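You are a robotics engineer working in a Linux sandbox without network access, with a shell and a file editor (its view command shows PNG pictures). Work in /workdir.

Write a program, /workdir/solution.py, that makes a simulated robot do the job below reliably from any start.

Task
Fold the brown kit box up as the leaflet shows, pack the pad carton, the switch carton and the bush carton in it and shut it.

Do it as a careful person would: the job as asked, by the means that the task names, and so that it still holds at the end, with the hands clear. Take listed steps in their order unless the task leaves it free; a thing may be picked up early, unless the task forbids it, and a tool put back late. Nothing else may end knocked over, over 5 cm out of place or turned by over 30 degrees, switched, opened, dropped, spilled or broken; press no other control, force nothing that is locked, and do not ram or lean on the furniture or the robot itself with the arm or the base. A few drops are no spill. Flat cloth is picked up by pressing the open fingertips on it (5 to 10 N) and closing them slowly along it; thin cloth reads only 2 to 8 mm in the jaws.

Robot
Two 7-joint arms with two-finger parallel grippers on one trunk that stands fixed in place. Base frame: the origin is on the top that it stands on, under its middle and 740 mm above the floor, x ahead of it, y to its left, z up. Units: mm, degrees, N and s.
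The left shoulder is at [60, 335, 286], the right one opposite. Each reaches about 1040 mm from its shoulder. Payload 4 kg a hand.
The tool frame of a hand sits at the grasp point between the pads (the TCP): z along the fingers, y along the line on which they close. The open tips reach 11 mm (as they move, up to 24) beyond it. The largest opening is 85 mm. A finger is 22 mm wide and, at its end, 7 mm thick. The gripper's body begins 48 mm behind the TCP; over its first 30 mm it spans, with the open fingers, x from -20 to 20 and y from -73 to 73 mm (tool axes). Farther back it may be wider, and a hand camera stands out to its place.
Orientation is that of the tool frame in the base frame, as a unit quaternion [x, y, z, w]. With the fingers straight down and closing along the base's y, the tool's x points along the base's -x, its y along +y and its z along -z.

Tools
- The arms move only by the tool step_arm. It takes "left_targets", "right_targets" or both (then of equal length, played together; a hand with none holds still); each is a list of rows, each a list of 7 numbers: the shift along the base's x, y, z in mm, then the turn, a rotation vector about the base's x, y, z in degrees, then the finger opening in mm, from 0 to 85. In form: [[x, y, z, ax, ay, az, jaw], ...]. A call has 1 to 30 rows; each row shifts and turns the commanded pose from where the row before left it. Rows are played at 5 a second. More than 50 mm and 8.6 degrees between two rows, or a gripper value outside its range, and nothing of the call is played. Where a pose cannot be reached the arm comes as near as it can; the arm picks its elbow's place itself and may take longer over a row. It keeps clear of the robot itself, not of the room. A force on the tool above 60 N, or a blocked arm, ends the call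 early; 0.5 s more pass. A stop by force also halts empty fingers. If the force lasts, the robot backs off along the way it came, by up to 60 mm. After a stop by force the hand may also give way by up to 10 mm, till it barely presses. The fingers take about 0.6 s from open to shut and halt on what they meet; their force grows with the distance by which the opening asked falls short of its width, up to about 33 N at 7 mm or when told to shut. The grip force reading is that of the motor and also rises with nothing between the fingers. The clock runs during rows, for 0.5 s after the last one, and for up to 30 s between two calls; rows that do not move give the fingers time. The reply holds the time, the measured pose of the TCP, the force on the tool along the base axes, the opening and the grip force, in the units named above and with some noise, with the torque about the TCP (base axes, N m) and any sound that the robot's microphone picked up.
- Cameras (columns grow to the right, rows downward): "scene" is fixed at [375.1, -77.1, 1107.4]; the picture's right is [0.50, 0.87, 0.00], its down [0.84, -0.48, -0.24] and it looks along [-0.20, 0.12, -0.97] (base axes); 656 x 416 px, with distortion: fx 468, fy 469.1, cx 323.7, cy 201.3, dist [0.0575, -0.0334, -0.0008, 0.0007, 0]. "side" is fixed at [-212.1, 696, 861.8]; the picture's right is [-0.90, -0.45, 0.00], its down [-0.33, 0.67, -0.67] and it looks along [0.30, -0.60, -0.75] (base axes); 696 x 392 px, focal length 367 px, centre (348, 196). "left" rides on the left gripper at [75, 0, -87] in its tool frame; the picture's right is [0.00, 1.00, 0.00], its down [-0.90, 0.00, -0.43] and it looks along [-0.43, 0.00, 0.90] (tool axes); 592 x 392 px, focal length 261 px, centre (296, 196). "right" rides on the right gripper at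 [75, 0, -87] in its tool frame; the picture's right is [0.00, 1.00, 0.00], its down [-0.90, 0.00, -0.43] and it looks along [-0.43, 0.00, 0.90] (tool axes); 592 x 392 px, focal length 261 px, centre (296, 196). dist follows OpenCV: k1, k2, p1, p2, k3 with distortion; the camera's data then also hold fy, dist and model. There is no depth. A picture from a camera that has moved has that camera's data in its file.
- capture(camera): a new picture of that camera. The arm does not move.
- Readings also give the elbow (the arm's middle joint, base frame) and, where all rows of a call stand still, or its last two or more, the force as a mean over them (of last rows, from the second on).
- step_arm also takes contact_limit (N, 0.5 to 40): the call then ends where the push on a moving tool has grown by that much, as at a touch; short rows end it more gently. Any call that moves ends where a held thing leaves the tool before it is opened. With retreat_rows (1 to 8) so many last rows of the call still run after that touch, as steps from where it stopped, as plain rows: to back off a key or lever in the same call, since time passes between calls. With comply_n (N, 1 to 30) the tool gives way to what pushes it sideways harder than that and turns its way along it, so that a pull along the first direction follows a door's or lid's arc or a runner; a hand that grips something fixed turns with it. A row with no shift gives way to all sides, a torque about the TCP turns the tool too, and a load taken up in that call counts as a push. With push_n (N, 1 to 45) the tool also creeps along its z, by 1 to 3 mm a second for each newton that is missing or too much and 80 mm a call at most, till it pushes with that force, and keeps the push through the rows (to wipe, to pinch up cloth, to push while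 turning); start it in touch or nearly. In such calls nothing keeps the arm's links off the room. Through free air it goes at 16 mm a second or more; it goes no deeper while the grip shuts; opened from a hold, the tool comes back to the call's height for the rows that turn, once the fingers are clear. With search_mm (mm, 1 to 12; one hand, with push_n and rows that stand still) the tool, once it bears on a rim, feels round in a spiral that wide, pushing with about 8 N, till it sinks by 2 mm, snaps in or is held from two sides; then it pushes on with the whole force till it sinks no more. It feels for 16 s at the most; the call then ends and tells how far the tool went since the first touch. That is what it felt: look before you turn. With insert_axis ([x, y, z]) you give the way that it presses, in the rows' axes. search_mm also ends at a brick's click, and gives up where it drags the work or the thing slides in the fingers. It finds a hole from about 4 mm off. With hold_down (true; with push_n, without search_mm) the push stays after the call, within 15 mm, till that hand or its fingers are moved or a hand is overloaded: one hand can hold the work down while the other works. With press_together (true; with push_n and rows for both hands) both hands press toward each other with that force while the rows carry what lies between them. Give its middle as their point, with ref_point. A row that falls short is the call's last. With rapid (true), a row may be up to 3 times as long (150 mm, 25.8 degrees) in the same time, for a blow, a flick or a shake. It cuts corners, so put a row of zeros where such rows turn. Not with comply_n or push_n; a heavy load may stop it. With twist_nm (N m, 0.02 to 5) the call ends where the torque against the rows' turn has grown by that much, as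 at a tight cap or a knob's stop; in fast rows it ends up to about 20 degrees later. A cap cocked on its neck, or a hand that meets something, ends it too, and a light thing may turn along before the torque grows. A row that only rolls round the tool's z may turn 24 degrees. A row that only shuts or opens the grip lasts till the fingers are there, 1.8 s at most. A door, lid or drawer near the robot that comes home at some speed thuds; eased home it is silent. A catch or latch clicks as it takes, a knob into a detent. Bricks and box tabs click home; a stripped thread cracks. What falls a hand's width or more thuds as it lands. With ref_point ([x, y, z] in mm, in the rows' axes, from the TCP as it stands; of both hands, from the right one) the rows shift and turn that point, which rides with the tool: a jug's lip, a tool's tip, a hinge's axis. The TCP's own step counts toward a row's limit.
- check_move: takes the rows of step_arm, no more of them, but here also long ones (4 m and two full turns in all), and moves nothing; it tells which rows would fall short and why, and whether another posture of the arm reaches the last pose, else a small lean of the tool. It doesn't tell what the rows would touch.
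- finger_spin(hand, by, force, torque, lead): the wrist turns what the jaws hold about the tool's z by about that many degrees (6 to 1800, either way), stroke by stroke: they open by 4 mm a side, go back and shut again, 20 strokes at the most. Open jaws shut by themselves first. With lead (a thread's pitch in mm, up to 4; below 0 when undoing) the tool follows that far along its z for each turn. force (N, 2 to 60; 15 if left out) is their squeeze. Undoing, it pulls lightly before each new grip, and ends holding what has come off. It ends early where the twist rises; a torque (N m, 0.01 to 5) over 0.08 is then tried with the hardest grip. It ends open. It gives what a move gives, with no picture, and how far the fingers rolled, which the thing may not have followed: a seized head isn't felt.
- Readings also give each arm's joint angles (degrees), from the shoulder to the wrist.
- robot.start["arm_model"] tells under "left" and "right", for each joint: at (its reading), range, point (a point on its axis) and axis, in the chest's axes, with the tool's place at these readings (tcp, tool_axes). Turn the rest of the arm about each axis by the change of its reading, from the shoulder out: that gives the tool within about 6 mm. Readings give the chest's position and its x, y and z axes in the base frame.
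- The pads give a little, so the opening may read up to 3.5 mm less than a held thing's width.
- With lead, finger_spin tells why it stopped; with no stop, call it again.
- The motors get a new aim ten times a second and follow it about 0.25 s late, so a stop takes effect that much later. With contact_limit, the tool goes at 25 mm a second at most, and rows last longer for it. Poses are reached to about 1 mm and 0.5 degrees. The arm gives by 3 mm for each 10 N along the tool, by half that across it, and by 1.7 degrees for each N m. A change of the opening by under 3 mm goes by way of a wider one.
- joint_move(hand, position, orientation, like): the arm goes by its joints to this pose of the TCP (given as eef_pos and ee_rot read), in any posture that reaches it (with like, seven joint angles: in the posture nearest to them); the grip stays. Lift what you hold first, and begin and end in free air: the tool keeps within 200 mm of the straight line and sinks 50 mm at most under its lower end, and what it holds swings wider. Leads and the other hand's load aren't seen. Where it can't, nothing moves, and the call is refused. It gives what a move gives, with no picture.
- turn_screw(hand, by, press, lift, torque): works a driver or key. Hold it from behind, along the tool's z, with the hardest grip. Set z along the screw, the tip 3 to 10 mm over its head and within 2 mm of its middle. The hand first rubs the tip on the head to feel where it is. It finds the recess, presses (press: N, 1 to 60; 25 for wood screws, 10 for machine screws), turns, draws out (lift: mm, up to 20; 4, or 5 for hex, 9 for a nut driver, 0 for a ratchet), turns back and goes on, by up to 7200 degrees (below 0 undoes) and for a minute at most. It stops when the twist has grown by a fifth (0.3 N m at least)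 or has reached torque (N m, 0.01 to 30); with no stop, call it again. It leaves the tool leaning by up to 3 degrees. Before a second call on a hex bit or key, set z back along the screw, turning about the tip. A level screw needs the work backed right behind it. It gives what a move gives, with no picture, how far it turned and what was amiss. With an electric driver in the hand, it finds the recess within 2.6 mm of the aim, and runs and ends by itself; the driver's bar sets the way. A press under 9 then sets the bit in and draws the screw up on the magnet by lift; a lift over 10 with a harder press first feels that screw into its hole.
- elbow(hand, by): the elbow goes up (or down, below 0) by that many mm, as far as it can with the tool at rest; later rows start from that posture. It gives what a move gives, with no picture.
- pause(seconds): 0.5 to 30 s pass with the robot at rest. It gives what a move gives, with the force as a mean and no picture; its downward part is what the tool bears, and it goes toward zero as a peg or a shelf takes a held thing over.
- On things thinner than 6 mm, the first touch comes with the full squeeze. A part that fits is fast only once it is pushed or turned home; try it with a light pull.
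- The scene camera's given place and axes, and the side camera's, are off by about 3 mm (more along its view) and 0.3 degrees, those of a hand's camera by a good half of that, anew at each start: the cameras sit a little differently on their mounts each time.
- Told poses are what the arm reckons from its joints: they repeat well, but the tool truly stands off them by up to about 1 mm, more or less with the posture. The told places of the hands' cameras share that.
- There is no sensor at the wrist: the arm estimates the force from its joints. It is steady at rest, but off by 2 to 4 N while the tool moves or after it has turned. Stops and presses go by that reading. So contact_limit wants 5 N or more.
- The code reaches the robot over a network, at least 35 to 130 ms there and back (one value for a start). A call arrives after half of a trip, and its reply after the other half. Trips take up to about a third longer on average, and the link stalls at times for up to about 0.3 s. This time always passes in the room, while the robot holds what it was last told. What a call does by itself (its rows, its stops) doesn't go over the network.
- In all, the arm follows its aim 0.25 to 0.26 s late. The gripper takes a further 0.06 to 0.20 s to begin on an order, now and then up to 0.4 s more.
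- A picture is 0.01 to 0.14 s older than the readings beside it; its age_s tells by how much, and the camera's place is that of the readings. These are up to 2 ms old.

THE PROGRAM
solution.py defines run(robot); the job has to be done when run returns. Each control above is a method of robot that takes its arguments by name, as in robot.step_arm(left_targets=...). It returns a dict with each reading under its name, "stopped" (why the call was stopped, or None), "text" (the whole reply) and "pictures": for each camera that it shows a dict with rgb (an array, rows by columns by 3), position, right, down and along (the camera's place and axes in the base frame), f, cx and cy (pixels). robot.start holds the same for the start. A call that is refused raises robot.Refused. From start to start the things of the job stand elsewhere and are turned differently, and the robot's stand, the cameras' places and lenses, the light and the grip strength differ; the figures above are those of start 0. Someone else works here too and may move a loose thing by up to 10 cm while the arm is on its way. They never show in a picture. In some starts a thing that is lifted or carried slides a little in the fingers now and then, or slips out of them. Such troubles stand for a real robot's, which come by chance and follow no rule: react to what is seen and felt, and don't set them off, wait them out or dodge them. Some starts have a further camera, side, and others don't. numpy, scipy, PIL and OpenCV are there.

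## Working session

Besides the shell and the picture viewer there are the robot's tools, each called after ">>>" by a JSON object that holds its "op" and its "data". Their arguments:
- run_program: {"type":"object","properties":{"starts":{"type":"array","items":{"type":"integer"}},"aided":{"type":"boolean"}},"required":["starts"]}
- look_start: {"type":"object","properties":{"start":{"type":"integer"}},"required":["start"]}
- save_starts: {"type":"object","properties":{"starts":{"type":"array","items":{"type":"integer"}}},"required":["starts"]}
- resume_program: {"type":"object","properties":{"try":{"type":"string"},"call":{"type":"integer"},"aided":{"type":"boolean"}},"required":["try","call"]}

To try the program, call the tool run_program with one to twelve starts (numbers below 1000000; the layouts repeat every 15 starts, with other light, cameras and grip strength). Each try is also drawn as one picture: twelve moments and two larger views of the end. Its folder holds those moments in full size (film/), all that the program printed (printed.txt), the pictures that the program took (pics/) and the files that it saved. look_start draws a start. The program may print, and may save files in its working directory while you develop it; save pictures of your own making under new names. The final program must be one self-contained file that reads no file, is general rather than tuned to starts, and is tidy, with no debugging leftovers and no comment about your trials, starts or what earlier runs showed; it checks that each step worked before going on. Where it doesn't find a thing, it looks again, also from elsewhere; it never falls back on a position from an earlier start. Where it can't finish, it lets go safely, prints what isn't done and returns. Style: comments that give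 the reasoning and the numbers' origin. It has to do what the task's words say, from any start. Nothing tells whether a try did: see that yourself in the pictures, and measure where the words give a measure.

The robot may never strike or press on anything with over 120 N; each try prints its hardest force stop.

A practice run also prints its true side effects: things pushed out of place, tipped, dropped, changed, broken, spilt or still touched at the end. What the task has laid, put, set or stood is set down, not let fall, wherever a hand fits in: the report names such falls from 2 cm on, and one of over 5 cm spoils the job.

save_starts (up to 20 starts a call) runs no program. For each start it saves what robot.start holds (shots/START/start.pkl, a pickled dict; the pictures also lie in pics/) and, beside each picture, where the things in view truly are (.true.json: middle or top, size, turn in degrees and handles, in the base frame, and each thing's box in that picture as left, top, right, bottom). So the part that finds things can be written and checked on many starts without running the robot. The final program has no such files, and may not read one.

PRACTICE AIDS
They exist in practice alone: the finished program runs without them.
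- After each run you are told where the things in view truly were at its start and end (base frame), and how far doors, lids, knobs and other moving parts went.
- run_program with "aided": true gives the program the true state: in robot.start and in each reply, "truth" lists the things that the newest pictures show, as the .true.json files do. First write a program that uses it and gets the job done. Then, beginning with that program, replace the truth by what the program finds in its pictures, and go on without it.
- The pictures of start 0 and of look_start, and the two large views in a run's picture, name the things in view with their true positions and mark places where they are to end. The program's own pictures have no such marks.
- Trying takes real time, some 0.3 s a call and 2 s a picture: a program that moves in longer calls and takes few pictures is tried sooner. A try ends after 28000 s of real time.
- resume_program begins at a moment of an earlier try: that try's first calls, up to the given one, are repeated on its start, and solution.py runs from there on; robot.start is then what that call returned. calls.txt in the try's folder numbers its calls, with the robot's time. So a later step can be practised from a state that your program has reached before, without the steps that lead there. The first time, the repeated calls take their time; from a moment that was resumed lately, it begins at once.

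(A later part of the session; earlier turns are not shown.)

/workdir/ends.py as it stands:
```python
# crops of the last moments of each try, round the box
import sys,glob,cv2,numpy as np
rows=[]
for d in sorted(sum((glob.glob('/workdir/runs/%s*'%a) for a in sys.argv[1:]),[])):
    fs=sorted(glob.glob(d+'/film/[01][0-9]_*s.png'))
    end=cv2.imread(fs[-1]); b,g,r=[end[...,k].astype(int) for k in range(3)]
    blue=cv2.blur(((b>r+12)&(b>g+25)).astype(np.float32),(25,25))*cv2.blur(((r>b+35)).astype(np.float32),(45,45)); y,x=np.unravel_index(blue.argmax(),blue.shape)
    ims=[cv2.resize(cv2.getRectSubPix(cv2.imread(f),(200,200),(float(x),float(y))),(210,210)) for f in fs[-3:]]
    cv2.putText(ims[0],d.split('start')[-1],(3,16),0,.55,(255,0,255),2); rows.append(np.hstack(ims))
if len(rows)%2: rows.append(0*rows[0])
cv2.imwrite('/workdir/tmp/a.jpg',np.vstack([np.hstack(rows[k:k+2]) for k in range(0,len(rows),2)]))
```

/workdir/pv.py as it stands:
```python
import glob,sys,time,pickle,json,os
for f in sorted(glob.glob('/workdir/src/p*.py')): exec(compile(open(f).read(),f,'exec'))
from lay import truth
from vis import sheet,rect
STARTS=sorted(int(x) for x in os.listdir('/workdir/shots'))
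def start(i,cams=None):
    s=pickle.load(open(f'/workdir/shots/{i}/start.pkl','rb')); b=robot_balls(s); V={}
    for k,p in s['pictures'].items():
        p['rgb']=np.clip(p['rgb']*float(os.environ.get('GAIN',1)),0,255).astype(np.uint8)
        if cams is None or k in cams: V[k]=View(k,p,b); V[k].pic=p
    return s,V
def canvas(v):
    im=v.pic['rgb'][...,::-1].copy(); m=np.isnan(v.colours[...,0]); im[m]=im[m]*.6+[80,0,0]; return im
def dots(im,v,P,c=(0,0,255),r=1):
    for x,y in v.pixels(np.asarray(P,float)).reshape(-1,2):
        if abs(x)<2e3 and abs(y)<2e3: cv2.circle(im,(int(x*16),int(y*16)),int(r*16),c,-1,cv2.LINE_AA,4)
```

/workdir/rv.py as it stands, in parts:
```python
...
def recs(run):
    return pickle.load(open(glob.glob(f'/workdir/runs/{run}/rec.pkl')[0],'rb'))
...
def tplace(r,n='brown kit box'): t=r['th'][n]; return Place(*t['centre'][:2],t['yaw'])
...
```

View /workdir/tmp/a.jpg

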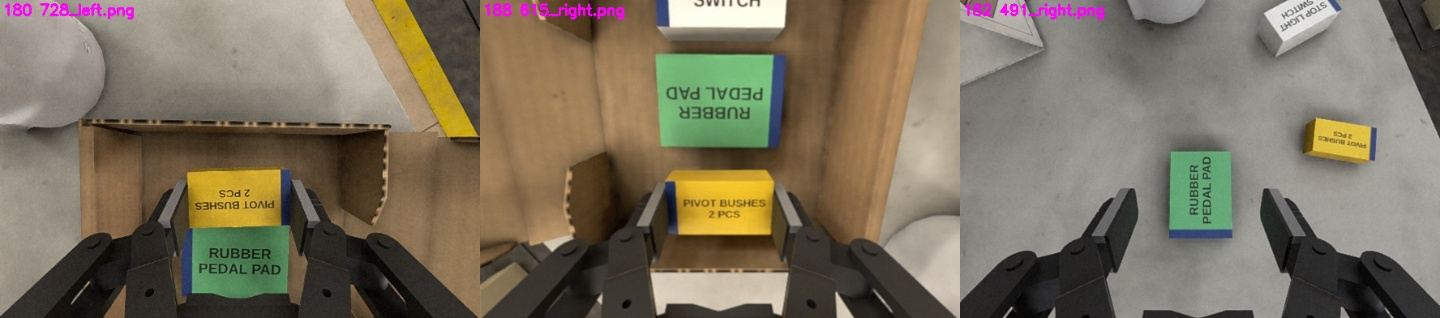

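```bash
cd /workdir && ./py - <<'EOF'
import cv2,glob,numpy as np
rows=[]
for n,lo,hi in ((180,560,760),(182,520,650),(188,470,600)):
    fs=sorted([f for f in glob.glob(f'/workdir/runs/064_start{n}/pics/*.png') if lo<=int(f.split('/')[-1].split('_')[0])<=hi and ('left' in f or 'right' in f)],key=lambda f:int(f.split('/')[-1].split('_')[0]))
    keep=[]
    for f in fs:
        im=cv2.imread(f); b,g,r=[im[...,k].astype(int) for k in range(3)]
        blue=((b>r+25)&(b>g+25))[100:,120:470].sum()
        if blue>250: keep.append((f,im))
    print(n,len(fs),len(keep))
    keep=[keep[int(i)] for i in np.unique(np.linspace(0,len(keep)-1,14).astype(int))]
    ims=[]
    for f,im in keep:
        c=cv2.resize(im[40:,100:492],(200,180)); cv2.putText(c,f'{n} '+f.split('/')[-1][:5],(3,14),0,.45,(255,0,255),1); ims.append(c)
    while len(ims)%7: ims.append(0*ims[0])
    rows+= [np.hstack(ims[k:k+7]) for k in range(0,len(ims),7)]
cv2.imwrite('/workdir/tmp/a.jpg',np.vstack(rows))
EOF
```

```text
180 46 16
182 30 7
188 34 8
```

View /workdir/tmp/a.jpg

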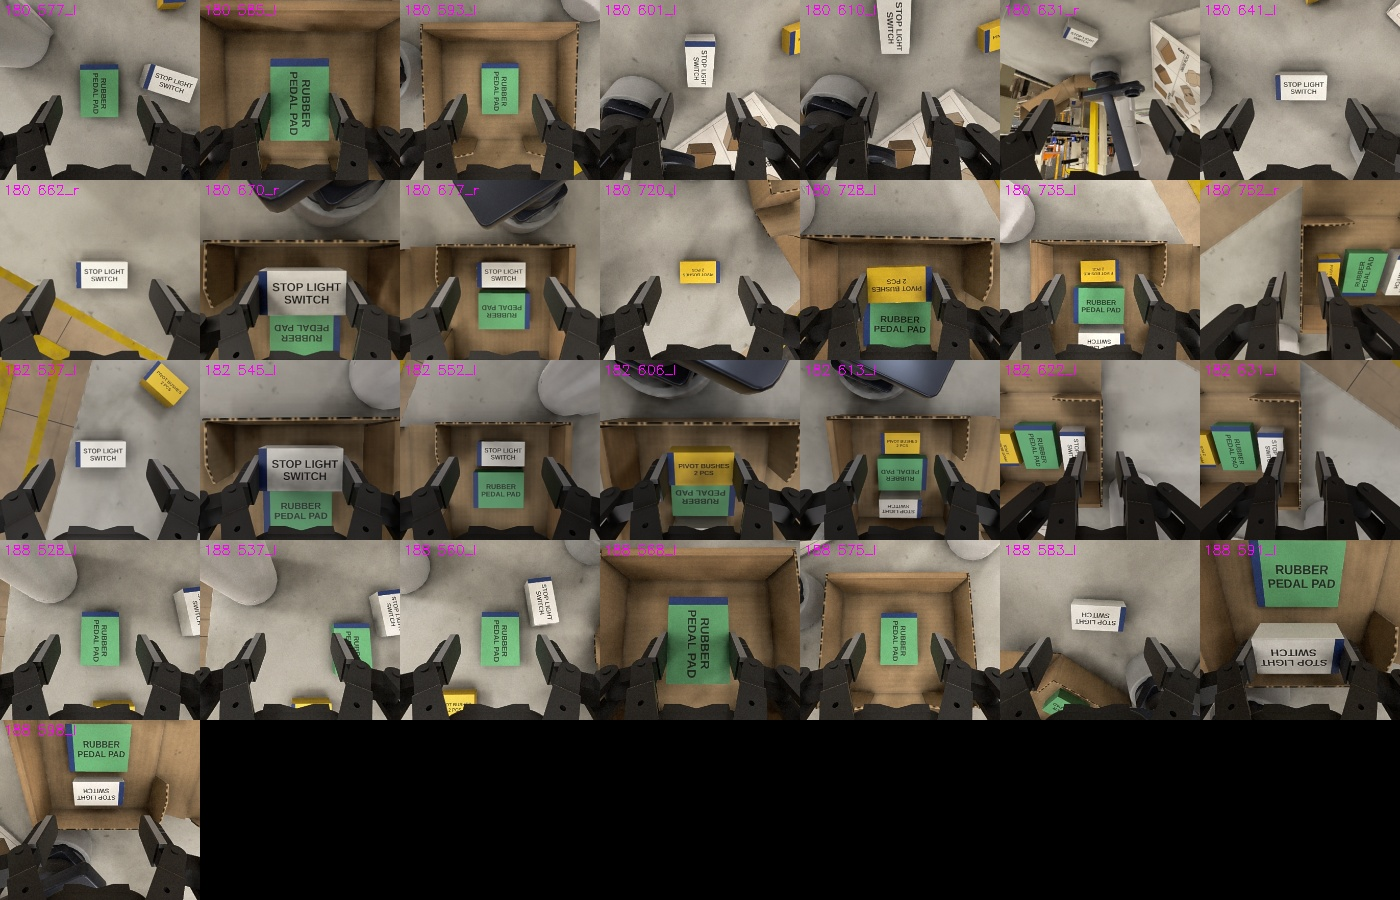

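```bash
cd /workdir && grep -n -i -E "#.*(start [0-9]|trial|earlier run|tried|debug|TODO)" solution.py; grep -n -E "open\(|pickle|truth|imwrite|np\.save" solution.py; grep -n "print(" solution.py; cat tmp/cfg.py; ./build prim.py e.py tmp/cfg.py
```

```text
2517:                print("Trying again, as %s." % why)
2536:        print("The box is folded, packed and shut.")
2540:        print("Giving up: %s. Not done: %s." % (why, ", ".join(left) or "the arms' way home"))
def _fix(s): s.start['pictures']={k:v for k,v in s.start['pictures'].items() if k!='side'}
Spy.fix=_fix
```

>>> {"op": "run_program", "data": {"starts": [6014,6007,6010,6004,6006,6011]}}

```text
start 6014: the program ran to its end; ended at 901 s after 540 calls; force stops 0; side effects: none; picture: runs/065_start6014/film.png
truly, at the start (base frame, mm): brown kit box middle [259.0, 337.0, 2.0], turned 135.0 degrees; pad carton middle [569.0, 566.0, 10.0], turned -11.0 degrees; brown kit box inside top [258.0, 336.0, 3.0], turned 135.0 degrees; switch carton middle [304.0, 617.0, 13.0], turned 110.0 degrees; bush carton middle [398.0, 576.0, 10.0], turned -79.0 degrees; leaflet middle [407.0, 44.0, 133.0], turned -152.0 degrees; brown kit box left back ear middle [267.0, 170.0, 2.0], turned to 0.0 degrees (shut 90.0, open 0.0); brown kit box inner wall middle [380.0, 459.0, 2.0], turned to -0.0 degrees (shut 90.0, open 0.0); brown kit box left side middle [346.0, 250.0, 2.0], turned to 0.0 degrees (shut 90.0, open 0.0); brown kit box wall top middle [360.0, 438.0, 2.0], turned to -0.0 degrees (shut 90.0, open 0.0); brown kit box left lid wing middle [180.0, 98.0, 2.0], turned to 0.0 degrees (shut 90.0, open 0.0); brown kit box front wall middle [339.0, 417.0, 2.0], turned to -0.0 degrees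 (shut 90.0, open 0.0); brown kit box right front ear middle [251.0, 503.0, 2.0], turned to -0.0 degrees (shut 90.0, open 0.0); brown kit box left front ear middle [425.0, 330.0, 2.0], turned to -0.0 degrees (shut 90.0, open 0.0); brown kit box back wall middle [179.0, 256.0, 2.0], turned to -0.0 degrees (shut 90.0, open 0.0); brown kit box lid middle [103.0, 180.0, 2.0], turned to 0.0 degrees (shut 90.0, open 0.0)
truly, at the end (base frame, mm): brown kit box middle [288.0, 383.0, 2.0], turned 51.0 degrees; pad carton middle [283.0, 386.0, 13.0], turned -39.0 degrees; brown kit box inside top [287.0, 384.0, 3.0], turned 51.0 degrees; switch carton middle [321.0, 429.0, 16.0], turned 141.0 degrees; bush carton middle [251.0, 341.0, 13.0], turned 141.0 degrees; leaflet middle [407.0, 44.0, 133.0], turned -152.0 degrees; brown kit box right side middle [349.0, 458.0, 28.0], turned to 89.8 degrees (shut 90.0, open 0.0); brown kit box right lid wing middle [342.0, 456.0, 32.0], turned to 94.3 degrees (shut 90.0, open 0.0); brown kit box right front ear middle [395.0, 383.0, 28.0], turned to 89.6 degrees (shut 90.0, open 0.0); brown kit box left front ear middle [311.0, 278.0, 28.0], turned to 89.6 degrees (shut 90.0, open 0.0); brown kit box right back ear middle [266.0, 488.0, 28.0], turned to 89.5 degrees (shut 90.0, open 0.0); brown kit box wall top middle [353.0, 331.0, 55.0], turned to 88.8 degrees (shut 90.0, open 0.0); brown kit box lid middle [283.0, 388.0, 53.0], turned to 93.4 degrees (shut 90.0, open 0.0); brown kit box front wall middle [356.0, 328.0, 28.0], turned to 89.5 degrees (shut 90.0, open 0.0); brown kit box inner wall middle [350.0, 333.0, 29.0], turned to 90.4 degrees (shut 90.0, open 0.0); brown kit box lid flap middle [347.0, 336.0, 29.0], turned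 to 86.4 degrees (shut 90.0, open 0.0)
truly, parts that move: brown kit box left back ear turns from 90 (shut) to 0 (open) degrees: 0 at the start, -67.3 to 152 on the way, 89.5 at the end; brown kit box inner wall turns from 90 (shut) to 0 (open) degrees: -0 at the start, -0 to 125.2 on the way, 90.4 at the end; brown kit box left side turns from 90 (shut) to 0 (open) degrees: 0 at the start, 0 to 157.7 on the way, 89.5 at the end; brown kit box wall top turns from 90 (shut) to 0 (open) degrees: -0 at the start, -0 to 91.1 on the way, 88.8 at the end; brown kit box left lid wing turns from 90 (shut) to 0 (open) degrees: 0 at the start, 0 to 162.1 on the way, 94.3 at the end; brown kit box front wall turns from 90 (shut) to 0 (open) degrees: -0 at the start, -0.1 to 90.6 on the way, 89.5 at the end; brown kit box right front ear turns from 90 (shut) to 0 (open) degrees: -0 at the start, -58.2 to 145.6 on the way, 89.6 at the end; brown kit box left front ear turns from 90 (shut) to 0 (open) degrees: -0 at the start, -67.4 to 145.6 on the way, 89.6 at the end

start 6007: the program ran to its end; ended at 788 s after 460 calls; force stops 0; side effects: none; picture: runs/065_start6007/film.png
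truly, at the start (base frame, mm): brown kit box middle [300.0, 343.0, 2.0], turned 154.0 degrees; pad carton middle [535.0, 515.0, 10.0], turned -132.0 degrees; brown kit box inside top [300.0, 342.0, 3.0], turned 154.0 degrees; switch carton middle [350.0, 633.0, 13.0], turned -20.0 degrees; bush carton middle [431.0, 579.0, 10.0], turned -130.0 degrees; brown kit box inner wall middle [377.0, 498.0, 2.0], turned to -0.0 degrees (shut 90.0, open 0.0); leaflet middle [503.0, 133.0, 133.0], turned -126.0 degrees; brown kit box wall top middle [364.0, 472.0, 2.0], turned to -0.0 degrees (shut 90.0, open 0.0); brown kit box front wall middle [351.0, 445.0, 2.0], turned to -0.0 degrees (shut 90.0, open 0.0); brown kit box left front ear middle [460.0, 390.0, 2.0], turned to -0.0 degrees (shut 90.0, open 0.0); brown kit box left lid wing middle [302.0, 92.0, 2.0], turned to 0.0 degrees (shut 90.0, open 0.0); brown kit box left back ear middle [361.0, 188.0, 2.0], turned to 0.0 degrees (shut 90.0, open 0.0); brown kit box right front ear middle [240.0, 499.0, 2.0], turned to -0.0 degrees (shut 90.0, open 0.0); brown kit box lid middle [202.0, 145.0, 2.0], turned to 0.0 degrees (shut 90.0, open 0.0); brown kit box back wall middle [250.0, 242.0, 2.0], turned to -0.0 degrees (shut 90.0, open 0.0); brown kit box lid flap middle [156.0, 52.0, 2.0], turned to 0.0 degrees (shut 90.0, open 0.0)
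truly, at the end (base frame, mm): brown kit box middle [274.0, 231.0, 2.0], turned 6.0 degrees; pad carton middle [272.0, 233.0, 13.0], turned 96.0 degrees; brown kit box inside top [274.0, 232.0, 3.0], turned 6.0 degrees; switch carton middle [330.0, 239.0, 16.0], turned -85.0 degrees; bush carton middle [218.0, 230.0, 13.0], turned -84.0 degrees; leaflet middle [503.0, 133.0, 133.0], turned -126.0 degrees; brown kit box wall top middle [282.0, 148.0, 55.0], turned to 87.7 degrees (shut 90.0, open 0.0); brown kit box right front ear middle [349.0, 154.0, 28.0], turned to 89.6 degrees (shut 90.0, open 0.0); brown kit box front wall middle [283.0, 144.0, 28.0], turned to 89.5 degrees (shut 90.0, open 0.0); brown kit box inner wall middle [282.0, 151.0, 29.0], turned to 91.6 degrees (shut 90.0, open 0.0); brown kit box lid flap middle [282.0, 156.0, 30.0], turned to 86.6 degrees (shut 90.0, open 0.0); brown kit box lid middle [273.0, 238.0, 53.0], turned to 93.2 degrees (shut 90.0, open 0.0); brown kit box right lid wing middle [364.0, 244.0, 33.0], turned to 93.2 degrees (shut 90.0, open 0.0); brown kit box left front ear middle [215.0, 141.0, 28.0], turned to 89.6 degrees (shut 90.0, open 0.0); brown kit box right side middle [370.0, 240.0, 28.0], turned to 89.7 degrees (shut 90.0, open 0.0); brown kit box right back ear middle [333.0, 320.0, 28.0], turned to 89.5 degrees (shut 90.0, open 0.0)
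truly, parts that move: brown kit box inner wall turns from 90 (shut) to 0 (open) degrees: -0 at the start, -0 to 125.4 on the way, 91.6 at the end; brown kit box wall top turns from 90 (shut) to 0 (open) degrees: -0 at the start, -0 to 90.5 on the way, 87.7 at the end; brown kit box front wall turns from 90 (shut) to 0 (open) degrees: -0 at the start, -0.1 to 90.6 on the way, 89.5 at the end; brown kit box left front ear turns from 90 (shut) to 0 (open) degrees: -0 at the start, -67.5 to 146.2 on the way, 89.6 at the end; brown kit box left lid wing turns from 90 (shut) to 0 (open) degrees: 0 at the start, 0 to 160 on the way, 92.8 at the end; brown kit box left back ear turns from 90 (shut) to 0 (open) degrees: 0 at the start, -67.5 to 152.2 on the way, 89.5 at the end; brown kit box right front ear turns from 90 (shut) to 0 (open) degrees: -0 at the start, -61.7 to 144 on the way, 89.6 at the end; brown kit box lid turns from 90 (shut) to 0 (open) degrees: 0 at the start, -0.8 to 93.2 on the way, 93.2 at the end

start 6010: the program ran to its end; ended at 1187 s after 641 calls; force stops 0; side effects: none; picture: runs/065_start6010/film.png
truly, at the start (base frame, mm): brown kit box middle [55.0, 159.0, 2.0], turned 3.0 degrees; pad carton middle [79.0, -111.0, 10.0], turned -3.0 degrees; brown kit box inside top [55.0, 161.0, 3.0], turned 3.0 degrees; switch carton middle [156.0, -178.0, 13.0], turned -178.0 degrees; bush carton middle [215.0, -42.0, 10.0], turned -39.0 degrees; brown kit box right back ear middle [172.0, 278.0, 2.0], turned to 0.0 degrees (shut 90.0, open 0.0); brown kit box right lid wing middle [156.0, 390.0, 2.0], turned to 0.0 degrees (shut 90.0, open 0.0); brown kit box right side middle [178.0, 166.0, 2.0], turned to 0.0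 degrees (shut 90.0, open 0.0); brown kit box right front ear middle [184.0, 54.0, 2.0], turned to -0.0 degrees (shut 90.0, open 0.0)
truly, at the end (base frame, mm): brown kit box middle [111.0, -117.0, 2.0], turned -50.0 degrees; pad carton middle [110.0, -114.0, 13.0], turned 40.0 degrees; switch carton middle [149.0, -156.0, 16.0], turned -140.0 degrees; bush carton middle [76.0, -73.0, 13.0], turned 40.0 degrees; brown kit box back wall middle [178.0, -61.0, 28.0], turned to 87.7 degrees (shut 90.0, open 0.0); brown kit box right lid wing middle [172.0, -184.0, 33.0], turned to 94.1 degrees (shut 90.0, open 0.0); brown kit box right side middle [173.0, -191.0, 28.0], turned to 89.7 degrees (shut 90.0, open 0.0); brown kit box lid middle [116.0, -113.0, 53.0], turned to 93.2 degrees (shut 90.0, open 0.0); brown kit box left back ear middle [132.0, -12.0, 28.0], turned to 89.5 degrees (shut 90.0, open 0.0)
truly, parts that move: brown kit box right back ear turns from 90 (shut) to 0 (open) degrees: 0 at the start, -65.1 to 148.4 on the way, 89.5 at the end; brown kit box right lid wing turns from 90 (shut) to 0 (open) degrees: 0 at the start, 0 to 162.3 on the way, 94.1 at the end; brown kit box right side turns from 90 (shut) to 0 (open) degrees: 0 at the start, 0 to 156.9 on the way, 89.7 at the end; brown kit box right front ear turns from 90 (shut) to 0 (open) degrees: -0 at the start, -65.1 to 145.9 on the way, 89.6 at the end; brown kit box front wall turns from 90 (shut) to 0 (open) degrees: -0 at the start, -0.1 to 90.6 on the way, 89.5 at the end; brown kit box wall top turns from 90 (shut) to 0 (open) degrees: -0 at the start, -0 to 91.1 on the way, 87.7 at the end; brown kit box inner wall turns from 90 (shut) to 0 (open) degrees: -0 at the start, -0 to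 126.5 on the way, 91.5 at the end; brown kit box left side turns from 90 (shut) to 0 (open) degrees: 0 at the start, 0 to 158.3 on the way, 89.4 at the end

start 6004: the program ran to its end; ended at 823 s after 490 calls; force stops 0; side effects: none; picture: runs/065_start6004/film.png
truly, at the start (base frame, mm): brown kit box middle [264.0, 379.0, 2.0], turned 112.0 degrees; pad carton middle [474.0, 504.0, 10.0], turned 115.0 degrees; brown kit box inside top [263.0, 378.0, 3.0], turned 112.0 degrees; switch carton middle [526.0, 617.0, 13.0], turned 127.0 degrees; bush carton middle [427.0, 650.0, 10.0], turned -18.0 degrees; leaflet middle [483.0, 125.0, 133.0], turned -148.0 degrees; brown kit box right front ear middle [322.0, 536.0, 2.0], turned to -0.0 degrees (shut 90.0, open 0.0); brown kit box inner wall middle [424.0, 445.0, 2.0], turned to -0.0 degrees (shut 90.0, open 0.0); brown kit box wall top middle [397.0, 434.0, 2.0], turned to -0.0 degrees (shut 90.0, open 0.0); brown kit box front wall middle [369.0, 422.0, 2.0], turned to -0.0 degrees (shut 90.0, open 0.0); brown kit box right side middle [218.0, 493.0, 2.0], turned to 0.0 degrees (shut 90.0, open 0.0); brown kit box left side middle [311.0, 265.0, 2.0], turned to 0.0 degrees (shut 90.0, open 0.0); brown kit box left back ear middle [207.0, 223.0, 2.0], turned to 0.0 degrees (shut 90.0, open 0.0); brown kit box left front ear middle [415.0, 308.0, 2.0], turned to -0.0 degrees (shut 90.0, open 0.0)
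truly, at the end (base frame, mm): brown kit box middle [266.0, 367.0, 2.0], turned 6.0 degrees; pad carton middle [260.0, 367.0, 13.0], turned 96.0 degrees; brown kit box inside top [266.0, 368.0, 3.0], turned 6.0 degrees; switch carton middle [316.0, 374.0, 16.0], turned 96.0 degrees; bush carton middle [208.0, 360.0, 13.0], turned -84.0 degrees; leaflet middle [483.0, 125.0, 133.0], turned -148.0 degrees; brown kit box right back ear middle [324.0, 457.0, 28.0], turned to 89.5 degrees (shut 90.0, open 0.0); brown kit box right lid wing middle [356.0, 380.0, 32.0], turned to 94.0 degrees (shut 90.0, open 0.0); brown kit box right side middle [362.0, 377.0, 28.0], turned to 89.7 degrees (shut 90.0, open 0.0); brown kit box back wall middle [257.0, 454.0, 28.0], turned to 87.7 degrees (shut 90.0, open 0.0); brown kit box wall top middle [275.0, 284.0, 55.0], turned to 88.1 degrees (shut 90.0, open 0.0); brown kit box lid middle [265.0, 374.0, 53.0], turned to 93.4 degrees (shut 90.0, open 0.0); brown kit box right front ear middle [342.0, 291.0, 28.0], turned to 89.6 degrees (shut 90.0, open 0.0); brown kit box front wall middle [276.0, 280.0, 28.0], turned to 89.5 degrees (shut 90.0, open 0.0); brown kit box inner wall middle [275.0, 287.0, 29.0], turned to 91.1 degrees (shut 90.0, open 0.0); brown kit box lid flap middle [274.0, 292.0, 29.0], turned to 86.4 degrees (shut 90.0, open 0.0)
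truly, parts that move: brown kit box right front ear turns from 90 (shut) to 0 (open) degrees: -0 at the start, -65.9 to 148.2 on the way, 89.6 at the end; brown kit box inner wall turns from 90 (shut) to 0 (open) degrees: -0 at the start, -0 to 124.8 on the way, 91.1 at the end; brown kit box wall top turns from 90 (shut) to 0 (open) degrees: -0 at the start, -0 to 91 on the way, 88.1 at the end; brown kit box front wall turns from 90 (shut) to 0 (open) degrees: -0 at the start, -0.1 to 90.6 on the way, 89.5 at the end; brown kit box right side turns from 90 (shut) to 0 (open) degrees: 0 at the start, 0 to 157.1 on the way, 89.7 at the end; brown kit box left side turns from 90 (shut) to 0 (open) degrees: 0 at the start, 0 to 157.6 on the way, 90 at the end; brown kit box left back ear turns from 90 (shut) to 0 (open) degrees: 0 at the start, -67.3 to 149.6 on the way, 89.5 at the end; brown kit box left front ear turns from 90 (shut) to 0 (open) degrees: -0 at the start, -67.3 to 142.6 on the way, 89.6 at the end

start 6006: the program ran to its end; ended at 1103 s after 607 calls; force stops 0; side effects: none; picture: runs/065_start6006/film.png
truly, at the start (base frame, mm): brown kit box middle [269.0, 377.0, 2.0], turned 132.0 degrees; pad carton middle [588.0, 507.0, 10.0], turned -103.0 degrees; brown kit box inside top [268.0, 376.0, 3.0], turned 132.0 degrees; switch carton middle [375.0, 617.0, 13.0], turned 118.0 degrees; bush carton middle [484.0, 543.0, 10.0], turned -132.0 degrees; leaflet middle [380.0, 61.0, 133.0], turned -147.0 degrees; brown kit box inner wall middle [397.0, 493.0, 2.0], turned to -0.0 degrees (shut 90.0, open 0.0); brown kit box wall top middle [375.0, 473.0, 2.0], turned to -0.0 degrees (shut 90.0, open 0.0); brown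 kit box front wall middle [353.0, 453.0, 2.0], turned to -0.0 degrees (shut 90.0, open 0.0); brown kit box right front ear middle [270.0, 544.0, 2.0], turned to -0.0 degrees (shut 90.0, open 0.0); brown kit box left front ear middle [435.0, 361.0, 2.0], turned to -0.0 degrees (shut 90.0, open 0.0); brown kit box right side middle [187.0, 469.0, 2.0], turned to 0.0 degrees (shut 90.0, open 0.0); brown kit box left side middle [352.0, 286.0, 2.0], turned to 0.0 degrees (shut 90.0, open 0.0); brown kit box left back ear middle [268.0, 210.0, 2.0], turned to 0.0 degrees (shut 90.0, open 0.0); brown kit box left lid wing middle [178.0, 143.0, 2.0], turned to 0.0 degrees (shut 90.0, open 0.0)
truly, at the end (base frame, mm): brown kit box middle [280.0, 375.0, 2.0], turned 9.0 degrees; pad carton middle [278.0, 376.0, 13.0], turned 99.0 degrees; brown kit box inside top [279.0, 377.0, 3.0], turned 9.0 degrees; switch carton middle [333.0, 387.0, 16.0], turned 99.0 degrees; bush carton middle [226.0, 368.0, 13.0], turned 99.0 degrees; leaflet middle [380.0, 61.0, 133.0], turned -147.0 degrees; brown kit box right back ear middle [332.0, 469.0, 28.0], turned to 89.5 degrees (shut 90.0, open 0.0); brown kit box right lid wing middle [368.0, 394.0, 33.0], turned to 94.7 degrees (shut 90.0, open 0.0); brown kit box right side middle [375.0, 391.0, 28.0], turned to 89.9 degrees (shut 90.0, open 0.0); brown kit box back wall middle [265.0, 462.0, 28.0], turned to 87.7 degrees (shut 90.0, open 0.0); brown kit box lid middle [278.0, 382.0, 53.0], turned to 93.2 degrees (shut 90.0, open 0.0); brown kit box right front ear middle [359.0, 304.0, 28.0], turned to 89.6 degrees (shut 90.0, open 0.0); brown kit box left back ear middle [200.0, 447.0, 28.0], turned to 89.5 degrees (shut 90.0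, open 0.0); brown kit box wall top middle [293.0, 293.0, 55.0], turned to 87.8 degrees (shut 90.0, open 0.0); brown kit box lid flap middle [292.0, 301.0, 30.0], turned to 86.6 degrees (shut 90.0, open 0.0); brown kit box inner wall middle [293.0, 297.0, 29.0], turned to 91.4 degrees (shut 90.0, open 0.0)
truly, parts that move: brown kit box inner wall turns from 90 (shut) to 0 (open) degrees: -0 at the start, -0 to 125 on the way, 91.4 at the end; brown kit box wall top turns from 90 (shut) to 0 (open) degrees: -0 at the start, -0 to 91.3 on the way, 87.8 at the end; brown kit box front wall turns from 90 (shut) to 0 (open) degrees: -0 at the start, -0.1 to 90.6 on the way, 89.5 at the end; brown kit box right front ear turns from 90 (shut) to 0 (open) degrees: -0 at the start, -67 to 145.1 on the way, 89.6 at the end; brown kit box left front ear turns from 90 (shut) to 0 (open) degrees: -0 at the start, -50.7 to 146 on the way, 89.6 at the end; brown kit box right side turns from 90 (shut) to 0 (open) degrees: 0 at the start, 0 to 157.5 on the way, 89.9 at the end; brown kit box left side turns from 90 (shut) to 0 (open) degrees: 0 at the start, 0 to 152.7 on the way, 89.4 at the end; brown kit box left back ear turns from 90 (shut) to 0 (open) degrees: 0 at the start, -50.7 to 153.1 on the way, 89.5 at the end
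Trying again, as the left wing stands at 0 degrees only.

start 6011: the program ran to its end; ended at 769 s after 460 calls; force stops 0; side effects: none; picture: runs/065_start6011/film.png
truly, at the start (base frame, mm): brown kit box middle [314.0, 388.0, 2.0], turned 108.0 degrees; pad carton middle [601.0, 575.0, 10.0], turned 160.0 degrees; brown kit box inside top [312.0, 387.0, 3.0], turned 108.0 degrees; switch carton middle [396.0, 738.0, 13.0], turned -76.0 degrees; bush carton middle [430.0, 632.0, 10.0], turned -24.0 degrees; leaflet middle [502.0, 101.0, 133.0], turned -133.0 degrees; brown kit box right front ear middle [383.0, 540.0, 2.0], turned to -0.0 degrees (shut 90.0, open 0.0); brown kit box right side middle [276.0, 505.0, 2.0], turned to 0.0 degrees (shut 90.0, open 0.0); brown kit box left side middle [352.0, 271.0, 2.0], turned to 0.0 degrees (shut 90.0, open 0.0); brown kit box left back ear middle [245.0, 236.0, 2.0], turned to 0.0 degrees (shut 90.0, open 0.0); brown kit box front wall middle [422.0, 423.0, 2.0], turned to -0.0 degrees (shut 90.0, open 0.0); brown kit box wall top middle [450.0, 432.0, 2.0], turned to -0.0 degrees (shut 90.0, open 0.0); brown kit box inner wall middle [478.0, 441.0, 2.0], turned to -0.0 degrees (shut 90.0, open 0.0); brown kit box left front ear middle [459.0, 306.0, 2.0], turned to -0.0 degrees (shut 90.0, open 0.0); brown kit box left lid wing middle [135.0, 211.0, 2.0], turned to 0.0 degrees (shut 90.0, open 0.0); brown kit box right back ear middle [169.0, 470.0, 2.0], turned to 0.0 degrees (shut 90.0, open 0.0)
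truly, at the end (base frame, mm): brown kit box middle [292.0, 328.0, 2.0], turned 25.0 degrees; pad carton middle [291.0, 325.0, 13.0], turned 115.0 degrees; brown kit box inside top [291.0, 330.0, 3.0], turned 25.0 degrees; switch carton middle [341.0, 349.0, 16.0], turned -65.0 degrees; bush carton middle [242.0, 304.0, 13.0], turned -65.0 degrees; leaflet middle [502.0, 101.0, 133.0], turned -133.0 degrees; brown kit box wall top middle [327.0, 253.0, 55.0], turned to 88.7 degrees (shut 90.0, open 0.0); brown kit box left front ear middle [266.0, 224.0, 28.0], turned to 89.6 degrees (shut 90.0, open 0.0); brown kit box front wall middle [328.0, 250.0, 28.0], turned to 89.5 degrees (shut 90.0, open 0.0); brown kit box inner wall middle [325.0, 256.0, 29.0], turned to 90.5 degrees (shut 90.0, open 0.0); brown kit box lid flap middle [324.0, 260.0, 32.0], turned to 87.1 degrees (shut 90.0, open 0.0); brown kit box right back ear middle [318.0, 432.0, 28.0], turned to 89.5 degrees (shut 90.0, open 0.0); brown kit box right front ear middle [388.0, 281.0, 28.0], turned to 89.6 degrees (shut 90.0, open 0.0); brown kit box right lid wing middle [373.0, 370.0, 34.0], turned to 93.0 degrees (shut 90.0, open 0.0); brown kit box right side middle [380.0, 369.0, 28.0], turned to 89.7 degrees (shut 90.0, open 0.0); brown kit box back wall middle [255.0, 408.0, 28.0], turned to 87.6 degrees (shut 90.0, open 0.0)
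truly, parts that move: brown kit box right front ear turns from 90 (shut) to 0 (open) degrees: -0 at the start, -68.2 to 144.4 on the way, 89.6 at the end; brown kit box right side turns from 90 (shut) to 0 (open) degrees: 0 at the start, 0 to 157.8 on the way, 89.7 at the end; brown kit box left side turns from 90 (shut) to 0 (open) degrees: 0 at the start, 0 to 156.3 on the way, 89.3 at the end; brown kit box left back ear turns from 90 (shut) to 0 (open) degrees: 0 at the start, -62.9 to 151.9 on the way, 89.5 at the end; brown kit box front wall turns from 90 (shut) to 0 (open) degrees: -0 at the start, -0.1 to 90.6 on the way, 89.5 at the end; brown kit box wall top turns from 90 (shut) to 0 (open) degrees: -0 at the start, -0 to 91.4 on the way, 88.7 at the end; brown kit box inner wall turns from 90 (shut) to 0 (open) degrees: -0 at the start, -0 to 125 on the way, 90.5 at the end; brown kit box left front ear turns from 90 (shut) to 0 (open) degrees: -0 at the start, -63 to 147.4 on the way, 89.6 at the end
```

```bash
cd /workdir && ./final && cmp solution.py tmp/final_064.py && echo same; ./py ends.py 065; grep -n -B1 -A3 -E "retry" runs/065_start6006/log.txt | cut -c1-330; cat rv.py | head -40
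```

```text
2542 solution.py
same
# recorded perception calls
from pv import *
def recs(run):
    return pickle.load(open(glob.glob(f'/workdir/runs/{run}/rec.pkl')[0],'rb'))
def rviews(r,cams=None):
    b=robot_balls(r['reply']); V={}
    for k,p in r['pics'].items():
        if cams is None or k in cams: p=dict(p); p['rgb']=cv2.imdecode(p['rgb'],1); V[k]=View(k,p,b); V[k].pic=p
    return V
def tplace(r,n='brown kit box'): t=r['th'][n]; return Place(*t['centre'][:2],t['yaw'])
def tangles(r): return {k:v['now'] for k,v in r['th'].items() if 'now' in v and k in PANELS}
if __name__=='__main__':
    R=recs(sys.argv[1]); ims=[]; k=float(sys.argv[3])
    for a in sys.argv[4:]:
        n,cams=a.split(':'); r=min(R,key=lambda r:abs(r['n']-int(n)))
        for c in cams.split(','):
            if c in r['pics']: im=cv2.resize(cv2.imdecode(r['pics'][c]['rgb'],1)[...,::-1],None,fx=k,fy=k,interpolation=cv2.INTER_AREA); cv2.putText(im,f"{r['n']} {c}",(3,14),0,.5,(255,0,255),1); ims.append(im)
    sheet(ims,int(sys.argv[2]),'/workdir/tmp/a.jpg')
```

View /workdir/tmp/a.jpg

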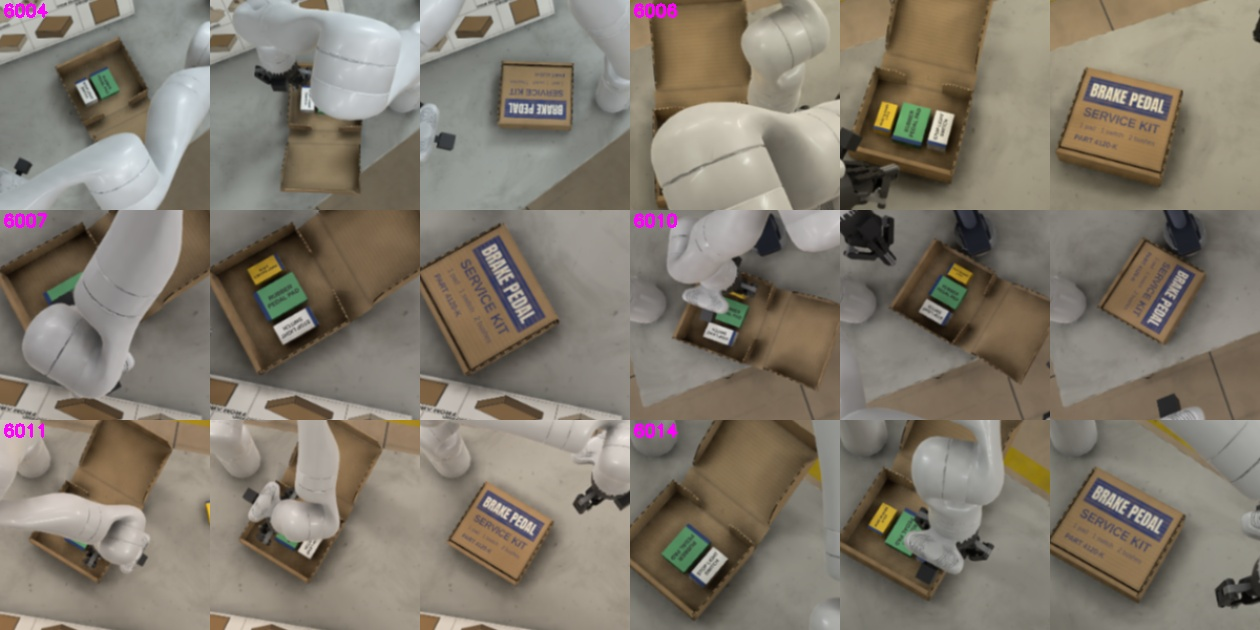

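```bash
cd /workdir && grep -n -E "lewi|riwi|wing" runs/065_start6006/log.txt | cut -c1-400; ./py - <<'EOF'
from rv import *
R=recs('065_start6006')
for r in R:
    if 'left wing' in r['angles'] and r['n']<520:
        t=r['th']; k=[x for x in t if 'left' in x and 'wing' in x]
        print(r['n'],r['kind'],round(r['angles']['left wing']),[round(t[x].get('now',-99)) for x in k],np.round(r['box']),np.round(tplace(r)) if 'brown kit box' in t else None)
EOF
```

```text
13:#337 t621 lewi [312, 337, 30] l21 h96 0.9 g14 | top F[-1,-2,0] g2 LOOK#380 way 432 156 g0 LOOK#388 way 182 86 g0
14:#388 RETRY the left wing stands at 0 degrees only way 243 104 (bush#388 [-8, -7, -179] )
15:#388 t705 lewi [311, 333, 28] l20 h137 0.9 way 362 153 g18 | top F[4,1,7] g96 (bush#419 [8, 7, 179] )
16:#419 t757 riwi [313, 336, 28] l5 h173 0.3 way 258 109 g20 | top F[3,2,5] g96
23:#571 t1020 li [281, 380, 9] l0 h13 0.7 | wings F[-2,-2,0] | stop F[-2,-2,0] | flap F[-2,-6,4] | down F[-6,-5,12] | in F[-1,1,7] | shut F[-2,-4,1] g88
369 look 96 [] [310. 335.  28.] None
369 gauge 96 [] [310. 335.  28.] None
380 look 2 [] [310. 335.  28.] None
380 gauge 2 [] [310. 335.  28.] None
388 look 0 [] [311. 333.  28.] None
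388 gauge 0 [] [311. 333.  28.] NoneTraceback (most recent call last):
  File "<stdin>", line 5, in <module>
KeyError: 'th'
```

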